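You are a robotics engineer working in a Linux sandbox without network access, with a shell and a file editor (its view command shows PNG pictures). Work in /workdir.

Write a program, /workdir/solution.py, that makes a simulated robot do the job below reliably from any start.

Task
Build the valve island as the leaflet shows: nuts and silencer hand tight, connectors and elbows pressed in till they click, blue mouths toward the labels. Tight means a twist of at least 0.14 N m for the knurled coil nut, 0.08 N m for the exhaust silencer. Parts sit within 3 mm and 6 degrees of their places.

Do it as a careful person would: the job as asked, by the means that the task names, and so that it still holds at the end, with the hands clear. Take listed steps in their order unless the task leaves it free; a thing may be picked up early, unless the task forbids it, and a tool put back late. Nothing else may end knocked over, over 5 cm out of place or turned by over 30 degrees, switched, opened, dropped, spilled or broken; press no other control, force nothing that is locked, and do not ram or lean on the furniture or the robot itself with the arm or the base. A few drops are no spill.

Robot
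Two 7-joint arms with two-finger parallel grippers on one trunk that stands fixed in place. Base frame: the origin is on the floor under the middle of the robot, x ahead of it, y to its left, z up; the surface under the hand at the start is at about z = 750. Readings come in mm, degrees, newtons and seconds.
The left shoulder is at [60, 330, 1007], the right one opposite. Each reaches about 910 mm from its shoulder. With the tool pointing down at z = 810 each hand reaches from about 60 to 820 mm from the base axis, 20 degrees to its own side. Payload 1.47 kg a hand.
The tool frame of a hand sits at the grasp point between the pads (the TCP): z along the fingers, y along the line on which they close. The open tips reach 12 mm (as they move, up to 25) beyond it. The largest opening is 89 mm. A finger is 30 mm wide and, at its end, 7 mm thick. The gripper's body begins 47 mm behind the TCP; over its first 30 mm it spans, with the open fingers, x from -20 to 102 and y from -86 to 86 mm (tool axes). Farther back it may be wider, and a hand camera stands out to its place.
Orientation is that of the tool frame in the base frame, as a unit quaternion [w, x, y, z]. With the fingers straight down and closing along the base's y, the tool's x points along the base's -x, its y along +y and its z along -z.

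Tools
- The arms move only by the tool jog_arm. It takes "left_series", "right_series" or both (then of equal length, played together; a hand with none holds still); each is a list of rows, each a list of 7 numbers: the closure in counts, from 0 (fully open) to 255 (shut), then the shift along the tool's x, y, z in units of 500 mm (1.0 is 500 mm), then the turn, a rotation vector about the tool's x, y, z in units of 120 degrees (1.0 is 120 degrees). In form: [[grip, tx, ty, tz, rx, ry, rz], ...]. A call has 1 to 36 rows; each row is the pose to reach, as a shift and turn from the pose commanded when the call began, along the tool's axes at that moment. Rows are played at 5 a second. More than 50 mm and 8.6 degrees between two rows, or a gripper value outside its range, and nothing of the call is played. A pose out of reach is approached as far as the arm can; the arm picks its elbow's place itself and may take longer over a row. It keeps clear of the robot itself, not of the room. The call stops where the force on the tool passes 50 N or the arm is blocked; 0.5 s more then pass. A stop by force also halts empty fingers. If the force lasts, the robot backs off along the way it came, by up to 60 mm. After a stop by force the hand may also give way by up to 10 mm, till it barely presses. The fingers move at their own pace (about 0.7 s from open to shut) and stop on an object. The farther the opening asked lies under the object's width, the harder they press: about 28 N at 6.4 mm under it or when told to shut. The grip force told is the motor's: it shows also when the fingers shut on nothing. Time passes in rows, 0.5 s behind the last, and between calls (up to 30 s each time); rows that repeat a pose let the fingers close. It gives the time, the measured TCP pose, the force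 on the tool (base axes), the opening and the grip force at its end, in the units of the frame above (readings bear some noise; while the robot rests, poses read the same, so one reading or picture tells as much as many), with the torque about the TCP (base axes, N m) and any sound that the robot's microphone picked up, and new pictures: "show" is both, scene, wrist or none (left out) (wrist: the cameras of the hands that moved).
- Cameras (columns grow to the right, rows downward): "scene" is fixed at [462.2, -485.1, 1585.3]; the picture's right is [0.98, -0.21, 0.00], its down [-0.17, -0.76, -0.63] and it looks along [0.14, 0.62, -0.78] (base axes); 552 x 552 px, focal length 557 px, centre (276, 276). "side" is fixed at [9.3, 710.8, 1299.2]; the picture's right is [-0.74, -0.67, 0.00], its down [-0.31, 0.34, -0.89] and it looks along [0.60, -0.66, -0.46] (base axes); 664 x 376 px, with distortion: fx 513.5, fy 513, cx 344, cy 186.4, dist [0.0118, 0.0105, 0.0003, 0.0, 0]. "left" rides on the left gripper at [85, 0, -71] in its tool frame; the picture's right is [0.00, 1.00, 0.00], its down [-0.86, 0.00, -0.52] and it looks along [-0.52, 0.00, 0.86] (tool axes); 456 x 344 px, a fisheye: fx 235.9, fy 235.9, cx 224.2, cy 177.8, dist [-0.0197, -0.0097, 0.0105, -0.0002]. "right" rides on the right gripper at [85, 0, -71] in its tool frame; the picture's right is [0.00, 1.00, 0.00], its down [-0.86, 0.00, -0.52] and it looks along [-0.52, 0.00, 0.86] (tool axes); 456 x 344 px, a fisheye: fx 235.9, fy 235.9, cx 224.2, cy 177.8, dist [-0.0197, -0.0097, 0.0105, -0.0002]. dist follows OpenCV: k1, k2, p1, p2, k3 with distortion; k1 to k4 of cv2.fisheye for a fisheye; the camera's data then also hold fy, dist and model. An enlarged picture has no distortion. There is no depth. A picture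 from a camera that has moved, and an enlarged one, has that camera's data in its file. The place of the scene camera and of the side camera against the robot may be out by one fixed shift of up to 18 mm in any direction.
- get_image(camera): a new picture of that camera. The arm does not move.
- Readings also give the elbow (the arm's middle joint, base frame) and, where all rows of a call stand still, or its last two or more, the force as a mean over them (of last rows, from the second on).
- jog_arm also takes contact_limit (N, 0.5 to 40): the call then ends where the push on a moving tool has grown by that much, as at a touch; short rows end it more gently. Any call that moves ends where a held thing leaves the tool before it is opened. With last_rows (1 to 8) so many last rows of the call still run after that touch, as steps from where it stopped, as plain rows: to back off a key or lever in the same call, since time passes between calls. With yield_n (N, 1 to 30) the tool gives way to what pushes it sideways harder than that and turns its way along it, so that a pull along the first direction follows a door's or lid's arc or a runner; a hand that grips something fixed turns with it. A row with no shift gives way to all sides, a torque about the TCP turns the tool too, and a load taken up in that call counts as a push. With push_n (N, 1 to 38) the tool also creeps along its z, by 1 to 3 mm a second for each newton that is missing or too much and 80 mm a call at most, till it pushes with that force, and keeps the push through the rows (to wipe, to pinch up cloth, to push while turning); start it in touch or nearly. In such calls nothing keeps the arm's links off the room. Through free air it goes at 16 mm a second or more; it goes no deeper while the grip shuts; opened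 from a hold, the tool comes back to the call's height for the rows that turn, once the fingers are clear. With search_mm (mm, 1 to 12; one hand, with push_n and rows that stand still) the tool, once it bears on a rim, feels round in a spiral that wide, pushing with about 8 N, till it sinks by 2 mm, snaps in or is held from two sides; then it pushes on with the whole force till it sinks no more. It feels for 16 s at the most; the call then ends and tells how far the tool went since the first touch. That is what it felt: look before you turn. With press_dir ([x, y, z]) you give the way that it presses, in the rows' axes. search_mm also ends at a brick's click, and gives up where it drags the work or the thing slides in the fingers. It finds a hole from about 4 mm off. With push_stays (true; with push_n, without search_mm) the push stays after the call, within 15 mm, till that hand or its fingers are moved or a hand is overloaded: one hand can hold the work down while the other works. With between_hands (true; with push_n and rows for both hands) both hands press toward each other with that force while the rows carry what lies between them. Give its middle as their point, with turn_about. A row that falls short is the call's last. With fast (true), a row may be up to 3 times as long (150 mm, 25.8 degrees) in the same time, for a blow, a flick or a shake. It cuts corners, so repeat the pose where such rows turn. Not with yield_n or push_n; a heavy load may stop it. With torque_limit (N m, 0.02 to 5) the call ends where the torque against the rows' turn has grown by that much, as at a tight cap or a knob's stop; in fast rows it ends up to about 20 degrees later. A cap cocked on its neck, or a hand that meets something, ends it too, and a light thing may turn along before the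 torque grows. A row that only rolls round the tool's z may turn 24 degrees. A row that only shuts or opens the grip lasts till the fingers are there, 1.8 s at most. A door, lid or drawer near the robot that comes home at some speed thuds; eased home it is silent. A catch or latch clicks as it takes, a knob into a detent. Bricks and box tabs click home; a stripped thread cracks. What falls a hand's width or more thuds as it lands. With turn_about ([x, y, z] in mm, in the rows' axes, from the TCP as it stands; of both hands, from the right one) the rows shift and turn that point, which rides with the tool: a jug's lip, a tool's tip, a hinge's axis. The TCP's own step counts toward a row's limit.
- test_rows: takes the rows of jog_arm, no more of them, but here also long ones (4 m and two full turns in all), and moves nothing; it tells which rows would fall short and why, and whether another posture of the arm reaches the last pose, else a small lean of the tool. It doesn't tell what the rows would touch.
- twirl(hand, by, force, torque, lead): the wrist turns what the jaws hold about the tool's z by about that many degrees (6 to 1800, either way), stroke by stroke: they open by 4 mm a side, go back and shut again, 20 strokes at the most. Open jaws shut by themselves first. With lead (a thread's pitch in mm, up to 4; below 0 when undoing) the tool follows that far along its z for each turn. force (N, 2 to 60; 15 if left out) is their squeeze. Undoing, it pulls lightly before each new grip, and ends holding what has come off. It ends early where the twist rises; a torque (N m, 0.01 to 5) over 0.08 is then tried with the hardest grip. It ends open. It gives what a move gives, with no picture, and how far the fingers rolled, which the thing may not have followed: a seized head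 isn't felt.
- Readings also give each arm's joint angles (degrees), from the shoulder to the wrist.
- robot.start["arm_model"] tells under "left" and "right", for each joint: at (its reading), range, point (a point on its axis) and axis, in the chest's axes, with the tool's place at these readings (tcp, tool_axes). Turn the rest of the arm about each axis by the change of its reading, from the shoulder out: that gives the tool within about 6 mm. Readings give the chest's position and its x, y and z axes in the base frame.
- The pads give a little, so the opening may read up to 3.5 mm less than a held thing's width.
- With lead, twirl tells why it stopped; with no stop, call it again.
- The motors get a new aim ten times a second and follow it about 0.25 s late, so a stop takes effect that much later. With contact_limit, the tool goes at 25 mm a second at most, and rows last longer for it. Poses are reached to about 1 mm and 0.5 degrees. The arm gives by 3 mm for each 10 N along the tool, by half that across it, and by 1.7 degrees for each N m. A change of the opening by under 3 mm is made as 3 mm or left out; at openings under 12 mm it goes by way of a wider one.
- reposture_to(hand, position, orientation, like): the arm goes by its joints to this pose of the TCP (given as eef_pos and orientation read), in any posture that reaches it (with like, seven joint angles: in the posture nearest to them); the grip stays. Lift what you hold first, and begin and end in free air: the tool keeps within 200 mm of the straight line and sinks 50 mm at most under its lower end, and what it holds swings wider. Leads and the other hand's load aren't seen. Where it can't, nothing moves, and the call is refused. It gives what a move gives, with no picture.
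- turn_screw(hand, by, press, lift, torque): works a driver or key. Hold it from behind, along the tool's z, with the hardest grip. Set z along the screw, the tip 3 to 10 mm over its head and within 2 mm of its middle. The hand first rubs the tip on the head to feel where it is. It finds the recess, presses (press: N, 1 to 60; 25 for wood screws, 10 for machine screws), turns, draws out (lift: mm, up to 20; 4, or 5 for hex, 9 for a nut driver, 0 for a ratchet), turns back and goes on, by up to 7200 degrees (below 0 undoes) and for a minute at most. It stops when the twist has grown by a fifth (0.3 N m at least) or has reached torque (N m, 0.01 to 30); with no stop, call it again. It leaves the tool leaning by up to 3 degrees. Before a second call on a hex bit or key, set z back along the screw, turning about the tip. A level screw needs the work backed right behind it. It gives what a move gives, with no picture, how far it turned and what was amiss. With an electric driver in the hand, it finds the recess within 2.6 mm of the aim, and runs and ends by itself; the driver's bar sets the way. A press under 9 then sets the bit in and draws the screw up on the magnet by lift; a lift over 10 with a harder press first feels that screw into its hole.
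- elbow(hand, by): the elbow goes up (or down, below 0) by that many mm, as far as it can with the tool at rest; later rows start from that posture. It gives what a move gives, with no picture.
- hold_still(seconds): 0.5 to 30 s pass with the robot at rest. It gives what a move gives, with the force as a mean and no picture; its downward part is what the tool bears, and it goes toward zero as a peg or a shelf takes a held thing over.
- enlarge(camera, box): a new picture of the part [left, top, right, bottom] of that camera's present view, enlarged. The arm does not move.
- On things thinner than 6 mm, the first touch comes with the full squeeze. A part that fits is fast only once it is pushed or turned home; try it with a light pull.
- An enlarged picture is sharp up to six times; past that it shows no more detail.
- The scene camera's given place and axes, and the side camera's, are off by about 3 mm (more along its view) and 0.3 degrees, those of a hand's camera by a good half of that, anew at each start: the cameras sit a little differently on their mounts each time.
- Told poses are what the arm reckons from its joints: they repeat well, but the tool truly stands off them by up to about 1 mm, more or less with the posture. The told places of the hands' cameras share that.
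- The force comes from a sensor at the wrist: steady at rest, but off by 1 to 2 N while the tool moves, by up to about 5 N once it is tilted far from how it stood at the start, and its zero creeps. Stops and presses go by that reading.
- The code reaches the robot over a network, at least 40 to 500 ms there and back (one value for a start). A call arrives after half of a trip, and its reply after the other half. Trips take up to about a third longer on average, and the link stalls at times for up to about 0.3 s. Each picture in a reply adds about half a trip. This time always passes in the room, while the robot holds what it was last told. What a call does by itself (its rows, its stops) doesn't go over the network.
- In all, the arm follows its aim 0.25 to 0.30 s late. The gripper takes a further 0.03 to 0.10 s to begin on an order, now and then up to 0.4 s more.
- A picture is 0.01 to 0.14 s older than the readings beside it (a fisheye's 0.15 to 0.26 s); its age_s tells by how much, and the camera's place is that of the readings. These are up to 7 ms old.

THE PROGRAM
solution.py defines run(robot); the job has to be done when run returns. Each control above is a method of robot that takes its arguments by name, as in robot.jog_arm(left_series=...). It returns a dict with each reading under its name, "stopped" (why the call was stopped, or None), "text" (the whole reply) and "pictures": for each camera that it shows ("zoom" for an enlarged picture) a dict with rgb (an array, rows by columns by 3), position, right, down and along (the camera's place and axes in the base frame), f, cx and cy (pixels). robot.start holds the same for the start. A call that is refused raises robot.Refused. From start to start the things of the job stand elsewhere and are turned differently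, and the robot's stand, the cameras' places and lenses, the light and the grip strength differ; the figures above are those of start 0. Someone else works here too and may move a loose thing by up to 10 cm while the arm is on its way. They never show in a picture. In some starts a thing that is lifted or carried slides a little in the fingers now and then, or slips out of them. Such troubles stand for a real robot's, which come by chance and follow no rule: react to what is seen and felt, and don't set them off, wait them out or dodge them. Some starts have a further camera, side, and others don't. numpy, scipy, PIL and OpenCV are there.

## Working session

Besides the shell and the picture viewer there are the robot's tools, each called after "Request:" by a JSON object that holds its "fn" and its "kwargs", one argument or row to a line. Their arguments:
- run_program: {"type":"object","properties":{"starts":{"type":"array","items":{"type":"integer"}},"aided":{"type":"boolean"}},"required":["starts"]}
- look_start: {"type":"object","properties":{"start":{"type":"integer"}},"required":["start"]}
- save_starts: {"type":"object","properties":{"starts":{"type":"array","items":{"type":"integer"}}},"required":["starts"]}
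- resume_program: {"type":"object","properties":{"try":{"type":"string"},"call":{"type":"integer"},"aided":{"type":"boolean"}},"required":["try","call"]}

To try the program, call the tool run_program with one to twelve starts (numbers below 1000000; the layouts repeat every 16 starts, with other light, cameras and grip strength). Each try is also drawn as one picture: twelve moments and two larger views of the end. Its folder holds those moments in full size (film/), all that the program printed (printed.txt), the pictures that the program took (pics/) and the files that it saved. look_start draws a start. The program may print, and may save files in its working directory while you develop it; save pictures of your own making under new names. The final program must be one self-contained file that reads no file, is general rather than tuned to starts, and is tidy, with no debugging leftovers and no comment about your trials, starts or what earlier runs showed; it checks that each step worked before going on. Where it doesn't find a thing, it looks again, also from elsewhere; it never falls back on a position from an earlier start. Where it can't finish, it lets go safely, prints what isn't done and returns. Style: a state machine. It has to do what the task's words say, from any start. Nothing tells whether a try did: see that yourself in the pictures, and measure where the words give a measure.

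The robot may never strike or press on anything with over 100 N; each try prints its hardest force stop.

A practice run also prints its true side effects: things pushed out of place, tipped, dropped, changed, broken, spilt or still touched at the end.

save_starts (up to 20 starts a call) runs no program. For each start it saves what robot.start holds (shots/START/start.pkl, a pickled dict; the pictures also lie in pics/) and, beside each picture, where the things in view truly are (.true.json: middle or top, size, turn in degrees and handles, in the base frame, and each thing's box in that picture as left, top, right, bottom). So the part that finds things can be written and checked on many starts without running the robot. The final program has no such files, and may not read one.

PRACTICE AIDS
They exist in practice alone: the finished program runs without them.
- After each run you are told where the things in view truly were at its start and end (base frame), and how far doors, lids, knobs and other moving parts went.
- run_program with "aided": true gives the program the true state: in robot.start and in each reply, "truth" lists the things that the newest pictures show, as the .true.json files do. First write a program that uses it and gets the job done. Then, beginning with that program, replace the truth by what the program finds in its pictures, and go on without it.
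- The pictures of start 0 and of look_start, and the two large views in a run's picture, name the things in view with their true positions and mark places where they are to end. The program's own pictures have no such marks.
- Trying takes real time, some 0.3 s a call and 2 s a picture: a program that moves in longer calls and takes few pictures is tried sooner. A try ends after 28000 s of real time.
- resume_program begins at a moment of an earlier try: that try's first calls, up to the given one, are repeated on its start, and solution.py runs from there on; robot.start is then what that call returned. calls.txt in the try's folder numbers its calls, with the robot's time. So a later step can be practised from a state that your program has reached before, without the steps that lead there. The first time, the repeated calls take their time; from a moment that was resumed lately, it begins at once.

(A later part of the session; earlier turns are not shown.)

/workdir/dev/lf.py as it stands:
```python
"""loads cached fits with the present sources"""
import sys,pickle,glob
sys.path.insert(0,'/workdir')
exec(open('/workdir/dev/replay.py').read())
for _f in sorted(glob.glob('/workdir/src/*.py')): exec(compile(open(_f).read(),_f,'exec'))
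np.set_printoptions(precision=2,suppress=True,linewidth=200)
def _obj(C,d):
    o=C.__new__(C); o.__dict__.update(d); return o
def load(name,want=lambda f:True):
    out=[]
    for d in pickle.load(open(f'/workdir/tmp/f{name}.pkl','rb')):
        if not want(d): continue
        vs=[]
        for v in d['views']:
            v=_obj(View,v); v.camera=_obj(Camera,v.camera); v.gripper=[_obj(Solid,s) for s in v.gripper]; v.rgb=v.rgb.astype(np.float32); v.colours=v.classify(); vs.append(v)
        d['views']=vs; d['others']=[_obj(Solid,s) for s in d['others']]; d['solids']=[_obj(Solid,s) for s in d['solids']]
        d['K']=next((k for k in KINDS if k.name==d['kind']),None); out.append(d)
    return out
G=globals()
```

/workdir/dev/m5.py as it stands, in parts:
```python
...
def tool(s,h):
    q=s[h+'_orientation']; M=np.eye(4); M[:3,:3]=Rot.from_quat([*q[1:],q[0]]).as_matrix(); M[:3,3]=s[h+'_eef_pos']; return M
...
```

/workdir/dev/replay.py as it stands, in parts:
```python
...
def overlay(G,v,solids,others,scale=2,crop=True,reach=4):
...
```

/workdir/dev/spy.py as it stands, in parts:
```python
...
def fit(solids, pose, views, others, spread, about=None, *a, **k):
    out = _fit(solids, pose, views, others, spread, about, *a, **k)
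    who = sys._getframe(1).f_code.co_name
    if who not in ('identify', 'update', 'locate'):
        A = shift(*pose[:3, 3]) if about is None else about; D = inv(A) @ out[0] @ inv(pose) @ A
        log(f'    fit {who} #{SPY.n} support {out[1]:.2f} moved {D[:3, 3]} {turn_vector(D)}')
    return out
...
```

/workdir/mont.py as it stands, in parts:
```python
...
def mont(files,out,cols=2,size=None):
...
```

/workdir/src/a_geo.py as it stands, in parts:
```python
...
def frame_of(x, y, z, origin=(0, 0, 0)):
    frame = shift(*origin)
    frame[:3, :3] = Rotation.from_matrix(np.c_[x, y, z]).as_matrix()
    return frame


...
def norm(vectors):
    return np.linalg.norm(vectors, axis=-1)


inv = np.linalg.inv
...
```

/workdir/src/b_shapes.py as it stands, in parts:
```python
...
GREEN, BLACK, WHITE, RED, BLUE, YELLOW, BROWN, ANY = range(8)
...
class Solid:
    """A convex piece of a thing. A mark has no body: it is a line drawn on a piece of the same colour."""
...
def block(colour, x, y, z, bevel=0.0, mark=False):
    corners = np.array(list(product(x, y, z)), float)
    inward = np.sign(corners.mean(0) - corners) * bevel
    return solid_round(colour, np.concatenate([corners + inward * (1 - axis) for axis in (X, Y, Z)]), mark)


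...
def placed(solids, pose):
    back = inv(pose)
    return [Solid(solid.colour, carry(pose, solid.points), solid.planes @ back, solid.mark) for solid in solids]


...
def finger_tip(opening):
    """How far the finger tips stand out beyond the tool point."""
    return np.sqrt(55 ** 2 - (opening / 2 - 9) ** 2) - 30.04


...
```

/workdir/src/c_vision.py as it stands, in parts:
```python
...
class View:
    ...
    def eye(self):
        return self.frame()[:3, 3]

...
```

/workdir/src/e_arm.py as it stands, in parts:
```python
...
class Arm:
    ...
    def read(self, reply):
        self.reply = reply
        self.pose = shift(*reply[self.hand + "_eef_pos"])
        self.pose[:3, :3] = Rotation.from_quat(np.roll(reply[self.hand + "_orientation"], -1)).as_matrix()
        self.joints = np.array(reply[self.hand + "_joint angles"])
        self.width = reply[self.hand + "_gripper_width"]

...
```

Request:
{"fn": "run_program", "kwargs": {
  "starts": [0,2,4,5,7,8],
  "aided": true
}}

```text
start 0: the program ran to its end; ended at 44 s after 36 calls; force stops 0; side effects: none; picture: runs/030_start0/film.png
truly, at the start (base frame, mm): valve coil middle [671.0, 461.0, 765.0], turned 94.0 degrees; valve coil middle [722.0, 268.0, 765.0], turned -139.0 degrees; valve coil middle [426.0, 273.0, 765.0], turned 159.0 degrees; valve coil middle [732.0, 150.0, 765.0], turned 128.0 degrees; knurled coil nut middle [708.0, 362.0, 756.0], turned 56.0 degrees; knurled coil nut middle [506.0, 284.0, 756.0], turned 112.0 degrees; knurled coil nut middle [571.0, 400.0, 756.0], turned -64.0 degrees; knurled coil nut middle [775.0, 356.0, 756.0], turned -43.0 degrees; coil connector middle [459.0, 109.0, 761.0], turned -14.0 degrees; coil connector middle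 [808.0, -161.0, 761.0], turned -31.0 degrees; coil connector middle [588.0, -63.0, 761.0], turned -158.0 degrees; coil connector middle [668.0, -83.0, 761.0], turned -165.0 degrees; air elbow middle [522.0, -215.0, 757.0], turned 4.0 degrees; air elbow middle [803.0, 131.0, 757.0], turned 22.0 degrees; air elbow middle [597.0, -198.0, 757.0], turned 107.0 degrees; air elbow middle [576.0, -127.0, 757.0], turned -45.0 degrees
truly, at the end (base frame, mm): valve coil middle [671.0, 461.0, 765.0], turned 94.0 degrees; valve coil middle [722.0, 268.0, 765.0], turned -139.0 degrees; valve coil middle [426.0, 273.0, 765.0], turned 159.0 degrees; valve coil middle [732.0, 150.0, 765.0], turned 128.0 degrees; knurled coil nut middle [708.0, 362.0, 756.0], turned 56.0 degrees; knurled coil nut middle [506.0, 284.0, 756.0], turned 112.0 degrees; knurled coil nut middle [571.0, 400.0, 756.0], turned -64.0 degrees; knurled coil nut middle [775.0, 356.0, 756.0], turned -43.0 degrees; coil connector middle [459.0, 109.0, 761.0], turned -14.0 degrees; coil connector middle [808.0, -161.0, 761.0], turned -31.0 degrees; coil connector middle [588.0, -63.0, 761.0], turned -158.0 degrees; coil connector middle [668.0, -83.0, 761.0], turned -165.0 degrees; air elbow middle [522.0, -215.0, 757.0], turned 4.0 degrees; air elbow middle [803.0, 131.0, 757.0], turned 22.0 degrees; air elbow middle [597.0, -198.0, 757.0], turned 107.0 degrees; air elbow middle [576.0, -127.0, 757.0], turned -45.0 degrees
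calibrate: the place can't be looked at
Not done: coil, coil, coil, coil, nut, nut, nut, nut, silencer, connector, connector, connector, connector, elbow, elbow, elbow, elbow

start 2: the program ran to its end; ended at 127 s after 71 calls; force stops 0; side effects: none; picture: runs/030_start2/film.png
truly, at the start (base frame, mm): valve coil middle [277.0, 152.0, 765.0], turned -48.0 degrees; valve coil middle [445.0, 259.0, 765.0], turned -174.0 degrees; valve coil middle [615.0, 291.0, 765.0], turned 5.0 degrees; valve coil middle [549.0, 364.0, 765.0], turned -9.0 degrees; knurled coil nut middle [396.0, 174.0, 756.0], turned 155.0 degrees; knurled coil nut middle [364.0, 52.0, 756.0], turned 35.0 degrees; knurled coil nut middle [470.0, -141.0, 756.0], turned -129.0 degrees; knurled coil nut middle [666.0, 169.0, 756.0], turned 119.0 degrees; coil connector middle [678.0, 2.0, 761.0], turned -86.0 degrees; coil connector middle [253.0, -144.0, 761.0], turned -24.0 degrees; coil connector middle [546.0, -300.0, 761.0], turned -124.0 degrees; coil connector middle [665.0, -235.0, 761.0], turned 6.0 degrees; air elbow middle [668.0, 227.0, 757.0], turned -10.0 degrees; air elbow middle [620.0, -336.0, 757.0], turned 104.0 degrees; air elbow middle [384.0, -213.0, 757.0], turned -45.0 degrees; air elbow middle [521.0, -202.0, 757.0], turned 130.0 degrees
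truly, at the end (base frame, mm): valve coil middle [277.0, 152.0, 765.0], turned -48.0 degrees; valve coil middle [445.0, 259.0, 765.0], turned -174.0 degrees; valve coil middle [615.0, 291.0, 765.0], turned 5.0 degrees; valve coil middle [549.0, 364.0, 765.0], turned -9.0 degrees; knurled coil nut middle [396.0, 174.0, 756.0], turned 155.0 degrees; knurled coil nut middle [364.0, 52.0, 756.0], turned 35.0 degrees; knurled coil nut middle [470.0, -141.0, 756.0], turned -129.0 degrees; knurled coil nut middle [666.0, 169.0, 756.0], turned 119.0 degrees; coil connector middle [678.0, 2.0, 761.0], turned -86.0 degrees; coil connector middle [253.0, -144.0, 761.0], turned -24.0 degrees; coil connector middle [546.0, -300.0, 761.0], turned -124.0 degrees; coil connector middle [665.0, -235.0, 761.0], turned 6.0 degrees; air elbow middle [668.0, 227.0, 757.0], turned -10.0 degrees; air elbow middle [620.0, -336.0, 757.0], turned 104.0 degrees; air elbow middle [384.0, -213.0, 757.0], turned -45.0 degrees; air elbow middle [521.0, -202.0, 757.0], turned 130.0 degrees

start 4: the program ran to its end; ended at 113 s after 71 calls; force stops 0; side effects: none; picture: runs/030_start4/film.png
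truly, at the start (base frame, mm): valve coil middle [339.0, 291.0, 765.0], turned -178.0 degrees; valve coil middle [480.0, 317.0, 765.0], turned 54.0 degrees; valve coil middle [599.0, 399.0, 765.0], turned 120.0 degrees; valve coil middle [392.0, 439.0, 765.0], turned 157.0 degrees; knurled coil nut middle [625.0, 187.0, 756.0], turned -97.0 degrees; knurled coil nut middle [688.0, -96.0, 756.0], turned -154.0 degrees; knurled coil nut middle [584.0, -76.0, 756.0], turned 74.0 degrees; knurled coil nut middle [646.0, 136.0, 756.0], turned -134.0 degrees; coil connector middle [460.0, -151.0, 761.0], turned 81.0 degrees; coil connector middle [703.0, 28.0, 761.0], turned 69.0 degrees; coil connector middle [408.0, 161.0, 761.0], turned 24.0 degrees; coil connector middle [359.0, 78.0, 761.0], turned 134.0 degrees; air elbow middle [701.0, -187.0, 757.0], turned -110.0 degrees; air elbow middle [616.0, 300.0, 757.0], turned -33.0 degrees; air elbow middle [554.0, -278.0, 757.0], turned 109.0 degrees; air elbow middle [413.0, -92.0, 757.0], turned 88.0 degrees
truly, at the end (base frame, mm): valve coil middle [339.0, 291.0, 765.0], turned -178.0 degrees; valve coil middle [480.0, 317.0, 765.0], turned 54.0 degrees; valve coil middle [599.0, 399.0, 765.0], turned 120.0 degrees; valve coil middle [392.0, 439.0, 765.0], turned 157.0 degrees; knurled coil nut middle [625.0, 187.0, 756.0], turned -97.0 degrees; knurled coil nut middle [688.0, -96.0, 756.0], turned -154.0 degrees; knurled coil nut middle [584.0, -76.0, 756.0], turned 74.0 degrees; knurled coil nut middle [646.0, 136.0, 756.0], turned -134.0 degrees; coil connector middle [460.0, -151.0, 761.0], turned 81.0 degrees; coil connector middle [703.0, 28.0, 761.0], turned 69.0 degrees; coil connector middle [408.0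, 161.0, 761.0], turned 24.0 degrees; coil connector middle [359.0, 78.0, 761.0], turned 134.0 degrees; air elbow middle [701.0, -187.0, 757.0], turned -110.0 degrees; air elbow middle [616.0, 300.0, 757.0], turned -33.0 degrees; air elbow middle [554.0, -278.0, 757.0], turned 109.0 degrees; air elbow middle [413.0, -92.0, 757.0], turned 88.0 degrees

start 5: the program ran to its end; ended at 133 s after 74 calls; force stops 0; side effects: none; picture: runs/030_start5/film.png
truly, at the start (base frame, mm): valve coil middle [389.0, 166.0, 765.0], turned 57.0 degrees; valve coil middle [659.0, 245.0, 765.0], turned 148.0 degrees; valve coil middle [494.0, 256.0, 765.0], turned -95.0 degrees; valve coil middle [676.0, -55.0, 765.0], turned 162.0 degrees; knurled coil nut middle [404.0, 68.0, 756.0], turned -51.0 degrees; knurled coil nut middle [513.0, -164.0, 756.0], turned -70.0 degrees; knurled coil nut middle [538.0, 331.0, 756.0], turned -106.0 degrees; knurled coil nut middle [367.0, 268.0, 756.0], turned 15.0 degrees; coil connector middle [475.0, -327.0, 761.0], turned 161.0 degrees; coil connector middle [560.0, -198.0, 761.0], turned -83.0 degrees; coil connector middle [422.0, -178.0, 761.0], turned -159.0 degrees; coil connector middle [696.0, -174.0, 761.0], turned -145.0 degrees; air elbow middle [655.0, -337.0, 757.0], turned 82.0 degrees; air elbow middle [387.0, -245.0, 757.0], turned -51.0 degrees; air elbow middle [670.0, 77.0, 757.0], turned 81.0 degrees; air elbow middle [472.0, -251.0, 757.0], turned 68.0 degrees
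truly, at the end (base frame, mm): valve coil middle [389.0, 166.0, 765.0], turned 57.0 degrees; valve coil middle [659.0, 245.0, 765.0], turned 148.0 degrees; valve coil middle [494.0, 256.0, 765.0], turned -95.0 degrees; valve coil middle [676.0, -55.0, 765.0], turned 162.0 degrees; knurled coil nut middle [404.0, 68.0, 756.0], turned -51.0 degrees; knurled coil nut middle [513.0, -164.0, 756.0], turned -70.0 degrees; knurled coil nut middle [538.0, 331.0, 756.0], turned -106.0 degrees; knurled coil nut middle [367.0, 268.0, 756.0], turned 15.0 degrees; coil connector middle [475.0, -327.0, 761.0], turned 161.0 degrees; coil connector middle [560.0, -198.0, 761.0], turned -83.0 degrees; coil connector middle [422.0, -178.0, 761.0], turned -159.0 degrees; coil connector middle [696.0, -174.0, 761.0], turned -145.0 degrees; air elbow middle [655.0, -337.0, 757.0], turned 82.0 degrees; air elbow middle [387.0, -245.0, 757.0], turned -51.0 degrees; air elbow middle [670.0, 77.0, 757.0], turned 81.0 degrees; air elbow middle [472.0, -251.0, 757.0], turned 68.0 degrees

start 7: the program ran to its end; ended at 99 s after 71 calls; force stops 0; side effects: none; picture: runs/030_start7/film.png
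truly, at the start (base frame, mm): valve coil middle [470.0, 239.0, 765.0], turned -169.0 degrees; valve coil middle [436.0, 136.0, 765.0], turned -157.0 degrees; valve coil middle [582.0, 233.0, 765.0], turned -169.0 degrees; valve coil middle [633.0, 149.0, 765.0], turned -17.0 degrees; knurled coil nut middle [430.0, -14.0, 756.0], turned 2.0 degrees; knurled coil nut middle [758.0, 54.0, 756.0], turned 5.0 degrees; knurled coil nut middle [535.0, 281.0, 756.0], turned -152.0 degrees; knurled coil nut middle [606.0, 345.0, 756.0], turned 33.0 degrees; coil connector middle [725.0, -272.0, 761.0], turned -129.0 degrees; coil connector middle [451.0, -289.0, 761.0], turned -136.0 degrees; coil connector middle [684.0, -389.0, 761.0], turned 115.0 degrees; coil connector middle [759.0, -219.0, 761.0], turned -80.0 degrees; air elbow middle [757.0, -130.0, 757.0], turned 142.0 degrees; air elbow middle [541.0, -268.0, 757.0], turned -60.0 degrees; air elbow middle [639.0, 79.0, 759.0], turned 8.0 degrees; air elbow middle [421.0, 55.0, 757.0], turned -142.0 degrees
truly, at the end (base frame, mm): valve coil middle [470.0, 239.0, 765.0], turned -169.0 degrees; valve coil middle [436.0, 136.0, 765.0], turned -157.0 degrees; valve coil middle [582.0, 233.0, 765.0], turned -169.0 degrees; valve coil middle [633.0, 149.0, 765.0], turned -17.0 degrees; knurled coil nut middle [430.0, -14.0, 756.0], turned 2.0 degrees; knurled coil nut middle [758.0, 54.0, 756.0], turned 5.0 degrees; knurled coil nut middle [535.0, 281.0, 756.0], turned -152.0 degrees; knurled coil nut middle [606.0, 345.0, 756.0], turned 33.0 degrees; coil connector middle [725.0, -272.0, 761.0], turned -129.0 degrees; coil connector middle [451.0, -289.0, 761.0], turned -136.0 degrees; coil connector middle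 [684.0, -389.0, 761.0], turned 115.0 degrees; coil connector middle [759.0, -219.0, 761.0], turned -80.0 degrees; air elbow middle [757.0, -130.0, 757.0], turned 142.0 degrees; air elbow middle [541.0, -268.0, 757.0], turned -60.0 degrees; air elbow middle [639.0, 79.0, 759.0], turned 8.0 degrees; air elbow middle [421.0, 55.0, 757.0], turned -142.0 degrees

start 8: the program ran to its end; ended at 118 s after 71 calls; force stops 0; side effects: none; picture: runs/030_start8/film.png
truly, at the start (base frame, mm): valve coil middle [353.0, -30.0, 765.0], turned -76.0 degrees; valve coil middle [494.0, 202.0, 765.0], turned 93.0 degrees; valve coil middle [664.0, 249.0, 765.0], turned -159.0 degrees; valve coil middle [399.0, 269.0, 765.0], turned 136.0 degrees; knurled coil nut middle [431.0, 85.0, 756.0], turned 18.0 degrees; knurled coil nut middle [373.0, -101.0, 756.0], turned 133.0 degrees; knurled coil nut middle [598.0, 94.0, 756.0], turned 126.0 degrees; knurled coil nut middle [367.0, 58.0, 756.0], turned -125.0 degrees; coil connector middle [528.0, -446.0, 761.0], turned -94.0 degrees; coil connector middle [350.0, -209.0, 761.0], turned 53.0 degrees; coil connector middle [673.0, -96.0, 761.0], turned 154.0 degrees; coil connector middle [768.0, -297.0, 761.0], turned 83.0 degrees; air elbow middle [677.0, -271.0, 757.0], turned -95.0 degrees; air elbow middle [666.0, -29.0, 757.0], turned -6.0 degrees; air elbow middle [531.0, -302.0, 757.0], turned 141.0 degrees; air elbow middle [308.0, -378.0, 757.0], turned -57.0 degrees
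truly, at the end (base frame, mm): valve coil middle [353.0, -30.0, 765.0], turned -76.0 degrees; valve coil middle [494.0, 202.0, 765.0], turned 93.0 degrees; valve coil middle [664.0, 249.0, 765.0], turned -159.0 degrees; valve coil middle [399.0, 269.0, 765.0], turned 136.0 degrees; knurled coil nut middle [431.0, 85.0, 756.0], turned 18.0 degrees; knurled coil nut middle [373.0, -101.0, 756.0], turned 133.0 degrees; knurled coil nut middle [598.0, 94.0, 756.0], turned 126.0 degrees; knurled coil nut middle [367.0, 58.0, 756.0], turned -125.0 degrees; coil connector middle [528.0, -446.0, 761.0], turned -94.0 degrees; coil connector middle [350.0, -209.0, 761.0], turned 53.0 degrees; coil connector middle [673.0, -96.0, 761.0], turned 154.0 degrees; coil connector middle [768.0, -297.0, 761.0], turned 83.0 degrees; air elbow middle [677.0, -271.0, 757.0], turned -95.0 degrees; air elbow middle [666.0, -29.0, 757.0], turned -6.0 degrees; air elbow middle [531.0, -302.0, 757.0], turned 141.0 degrees; air elbow middle [308.0, -378.0, 757.0], turned -57.0 degrees
```

```bash
cd /workdir; for s in 2 4 5 7 8; do grep -E "^(left|right|grip)|fit calibrate" runs/030_start$s/log.txt | grep -v "support 0.0"; echo; done | cut -c1-150; for s in 2 4 5 7 8; do python3 dev/cache.py 030_start$s & [ $s = 4 -o $s = 7 ] && wait; done; wait
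cat > dev/t10.py <<'E'
exec(open('/workdir/dev/lf.py').read())
ims=[]
for s in (2,4,5):
  for f in load(f'030_start{s}',lambda f:f['who']=='calibrate' and len(f['views'])==1):
    v=f['views'][0]; v.camera.correction=np.eye(4); g=v.gripper; v.gripper=[]
    S=[Solid(BLACK,s.points,s.planes) for s in g[:3]+g[5:8]]
    ims.append(overlay(G,v,S,[],2,False))
mont(ims[:8],'tmp/m.png',4,480)
E
python3 dev/t10.py
```

```text
    fit calibrate #45 support 0.67 moved [ 0.3  0.7 -0.2] [ 0.   0.  -0.8]
right [508.5 -65.4 781.8] [-1.4 -0.3 -3.1] [-0.2  0.8 -0.3]
grip 19.6 0.1 [ 85.8   0.3 -69.4]
grip 0.0 20.2 [ 85.8   0.3 -69.4]
    fit calibrate #63 support 0.67 moved [-0.3  1.1 -0. ] [ 0.   0.  -0.8]
left [507.8 -65.  782. ] [ 0.2 -0.  -0.4] [ 1.1  1.3 -0.4]
grip 19.6 0.1 [ 85.1   0.1 -70.4]
grip 0.0 20.1 [ 85.1   0.1 -70.4]

    fit calibrate #45 support 0.89 moved [ 2.1 -1.7  0.1] [ 0.   0.  -0.3]
right [512.3 161.  782.1] [-0.2  1.2  1.1] [ 0.8  0.6 -0.1]
grip 20.4 0.0 [ 85.3   0.1 -69.7]
grip 0.0 22.2 [ 85.3   0.2 -69.7]
    fit calibrate #63 support 0.89 moved [ 1.1 -1.  -0.1] [ 0.   0.  -0.1]
left [511.1 161.7 781.9] [ 1.9  1.3 -1.5] [ 1.  -0.4  0.2]
grip 19.6 0.1 [ 84.9  -0.1 -70.4]
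grip 0.0 22.0 [ 84.9  -0.1 -70.4]

    fit calibrate #48 support 0.70 moved [ 0.7 -1.8 -0.1] [0.  0.  0.1]
right [508.  -65.2 781.9] [-0.1  1.2 -1.1] [-1.1  2.6  0.1]
grip 19.5 0.1 [ 85.3   0.  -69.6]
grip 0.0 22.7 [ 85.3   0.  -69.6]
    fit calibrate #66 support 0.69 moved [ 0.4 -1.2 -0.1] [0.  0.  0.3]
left [508.  -64.5 781.9] [-0.4  1.3 -1. ] [0.2 0.9 0.1]
grip 19.5 0.0 [ 85.1  -0.  -70.2]
grip 0.0 22.9 [ 85.1  -0.  -70.2]

    fit calibrate #45 support 0.87 moved [-0.7  1.3  0. ] [0.  0.  0.2]
right [561.2  61.  782. ] [-1.2 -0.3  0.4] [ 1.7  0.7 -0.2]
grip 19.5 0.1 [ 84.7   0.4 -69.8]
grip 0.0 22.0 [ 84.7   0.5 -69.8]
    fit calibrate #63 support 0.87 moved [0.6 2.7 0.1] [0.  0.  0.3]
left [562.3  62.3 782.1] [-1.8 -0.5  1.7] [ 1.8 -0.6  0.1]
grip 20.5 0.1 [ 85.3  -0.  -70.4]
grip 0.0 20.0 [ 85.3  -0.  -70.3]

    fit calibrate #45 support 0.88 moved [ 1.6  0.2 -0.1] [0.  0.  0.4]
right [512.3  12.1 781.9] [ 2.2  0.3 -6.1] [-1.8  0.8  0. ]
grip 19.6 0.1 [ 85.4  -0.5 -69.9]
grip 0.0 22.2 [ 85.4  -0.5 -70. ]
    fit calibrate #63 support 0.88 moved [ 1.1 -0.1 -0.1] [0.  0.  0.5]
left [511.8  11.8 781.9] [ 0.7 -1.3 -1.1] [0.5 0.7 0.1]
grip 19.6 0.1 [ 85.    0.1 -70.3]
grip 0.0 22.7 [ 85.    0.1 -70.3]

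6
6
6
6
6
```

View /workdir/tmp/m.png

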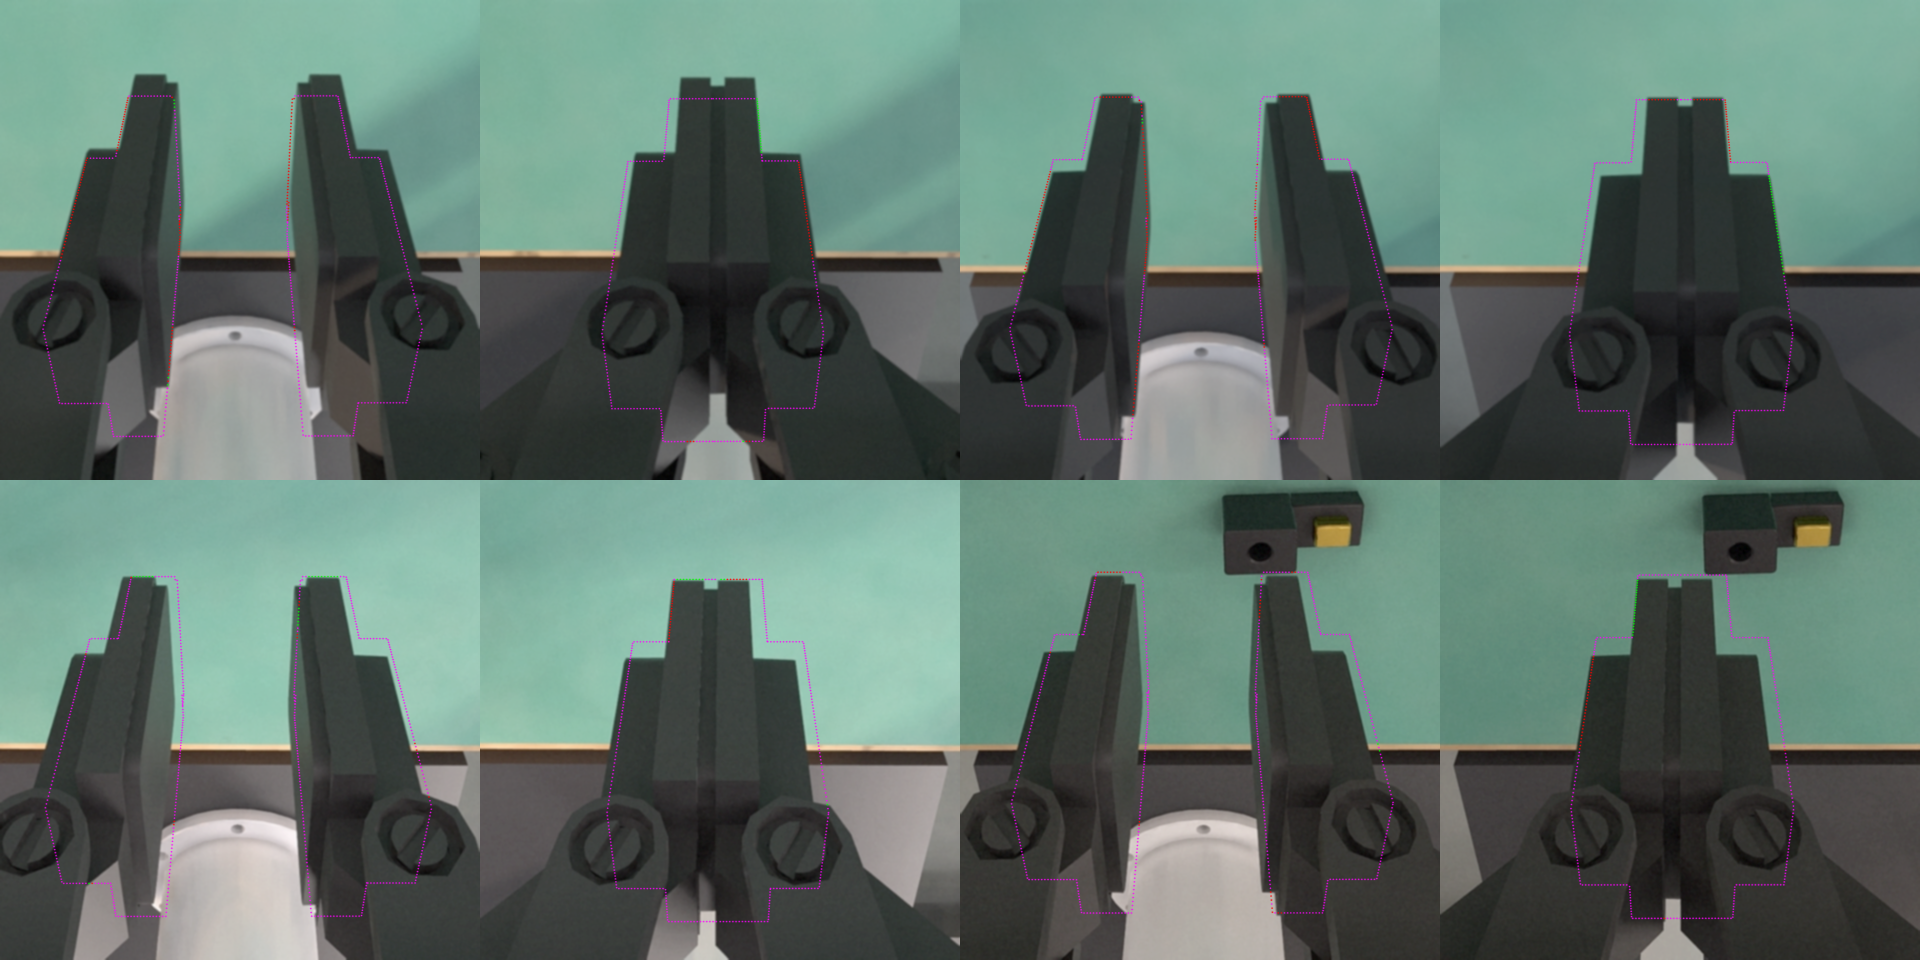

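```bash
cd /workdir; cat > dev/t10.py <<'E'
exec(open('/workdir/dev/lf.py').read())
def fingers(a=6.1,b=12.3,t=0,r=11.5):
    tip=finger_tip(0)
    return [block(BLACK,(-15,13.2),(s*1.2,s*a),(tip-25,tip+t)) for s in(1,-1)]+[block(BLACK,(-8,8),(-b,b),(tip-22,tip-r))]
ims=[]; R=[]
for s in (2,4,5,7,8):
  for f in load(f'030_start{s}',lambda f:f['who']=='calibrate' and len(f['views'])==1)[1::2]:
    v=f['views'][0]; C=v.camera.correction.copy(); v.gripper=[block(ANY,(-30,30),(-40,40),(-40,finger_tip(0)-19))]; v.gripper=placed(v.gripper,v.tool)
    tip=np.array([13.2,0,finger_tip(0)]); los=tip-f['mount'][:3,3]; los/=norm(los); A=v.tool@frame_of(np.cross(Y,los),Y,los,tip)
    S=fingers(); out=[]
    for c in (np.eye(4),C):
        v.camera.correction=c
        p,sup=fit(S,v.tool,[v],[],(2,2,0,0,0,0),A,(5,3,2,1,1)); out+=[(inv(A)@p@inv(v.tool)@A)[:2,3],round(sup,2)]
    print(s,f['hand'],*out); R.append(np.r_[out[0],out[2]])
    ims.append(overlay(G,v,placed(S,p),[],4))
print(np.mean(R,0),np.std(R,0)); mont(ims[:4],'tmp/m.png',4,480)
E
python3 dev/t10.py
```

```text
2 right [0. 0.] 0.0 [0. 0.] 0.0Traceback (most recent call last):
  File "/workdir/dev/t10.py", line 15, in <module>
    ims.append(overlay(G,v,placed(S,p),[],4))
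               ~~~~~~~^^^^^^^^^^^^^^^^^^^^^^
  File "<string>", line 37, in overlay
  File "/workdir/src/c_vision.py", line 128, in find_edges
    profile = sum(sample(view.rgb, lines + along * aside) for aside in (-1.5, 0, 1.5)) / 3
              ~~~^^^^^^^^^^^^^^^^^^^^^^^^^^^^^^^^^^^^^^^^^^^^^^^^^^^^^^^^^^^^^^^^^^^^^
  File "/workdir/src/c_vision.py", line 128, in <genexpr>
    profile = sum(sample(view.rgb, lines + along * aside) for aside in (-1.5, 0, 1.5)) / 3
                  ~~~~~~^^^^^^^^^^^^^^^^^^^^^^^^^^^^^^^^^
  File "/workdir/src/c_vision.py", line 63, in sample
    return np.dstack([cv2.remap(np.ascontiguousarray(image[..., k:k + 4]), pixels[..., 0], pixels[..., 1],
                      ~~~~~~~~~^^^^^^^^^^^^^^^^^^^^^^^^^^^^^^^^^^^^^^^^^^^^^^^^^^^^^^^^^^^^^^^^^^^^^^^^^^^
                                cv2.INTER_LINEAR, borderMode=cv2.BORDER_REPLICATE)
                                ^^^^^^^^^^^^^^^^^^^^^^^^^^^^^^^^^^^^^^^^^^^^^^^^^^
cv2.error: OpenCV(4.12.0) /io/opencv/modules/imgproc/src/imgwarp.cpp:1703: error: (-215:Assertion failed) !_map1.empty() in function 'remap'
```

View /workdir/tmp/m.png

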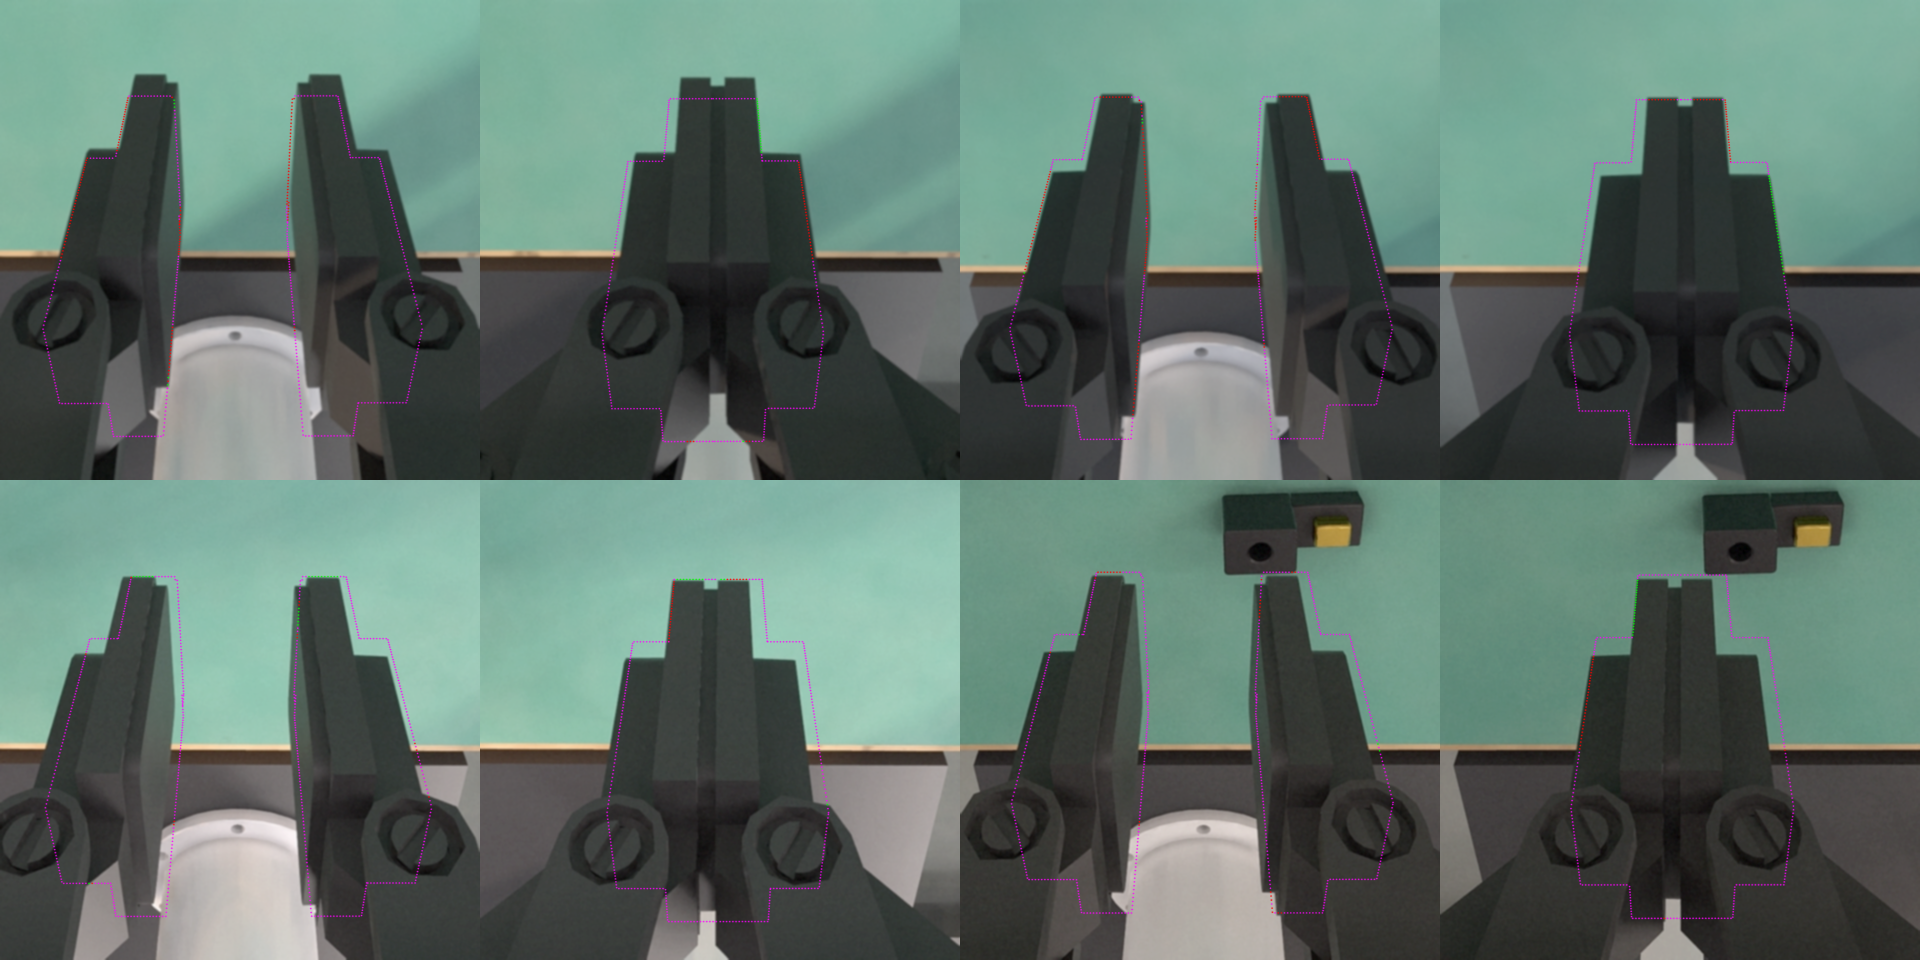

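```bash
cd /workdir; sed -i 's/block(ANY,(-30,30),(-40,40),(-40,finger_tip(0)-19))/block(ANY,(-60,16),(-40,40),(-40,finger_tip(0)-24))/' dev/t10.py; python3 dev/t10.py
```

```text
2 right [3.54 0.74] 0.7 [0.32 0.39] 0.49
2 left [0.78 0.69] 0.59 [0.23 0.66] 0.51
4 right [-0.38 -1.34] 0.51 [ 0.22 -0.1 ] 0.51
4 left [-0.46 -1.26] 0.71 [-0.09 -0.09] 0.54
5 right [ 0.93 -1.14] 0.53 [0.12 0.04] 0.5
5 left [ 1.01 -1.45] 0.64 [ 0.06 -0.17] 0.53
7 right [-0.05  0.62] 0.51 [-0.66  0.32] 0.52
7 left [0.16 0.84] 0.38 [0.08 0.03] 0.52
8 right [ 2.75 -1.28] 0.73 [ 0.29 -1.  ] 0.51
8 left [0.89 1.16] 0.67 [ 0.64 -0.09] 0.5
[ 0.92 -0.24  0.12 -0.  ] [1.24 1.06 0.32 0.42]
```

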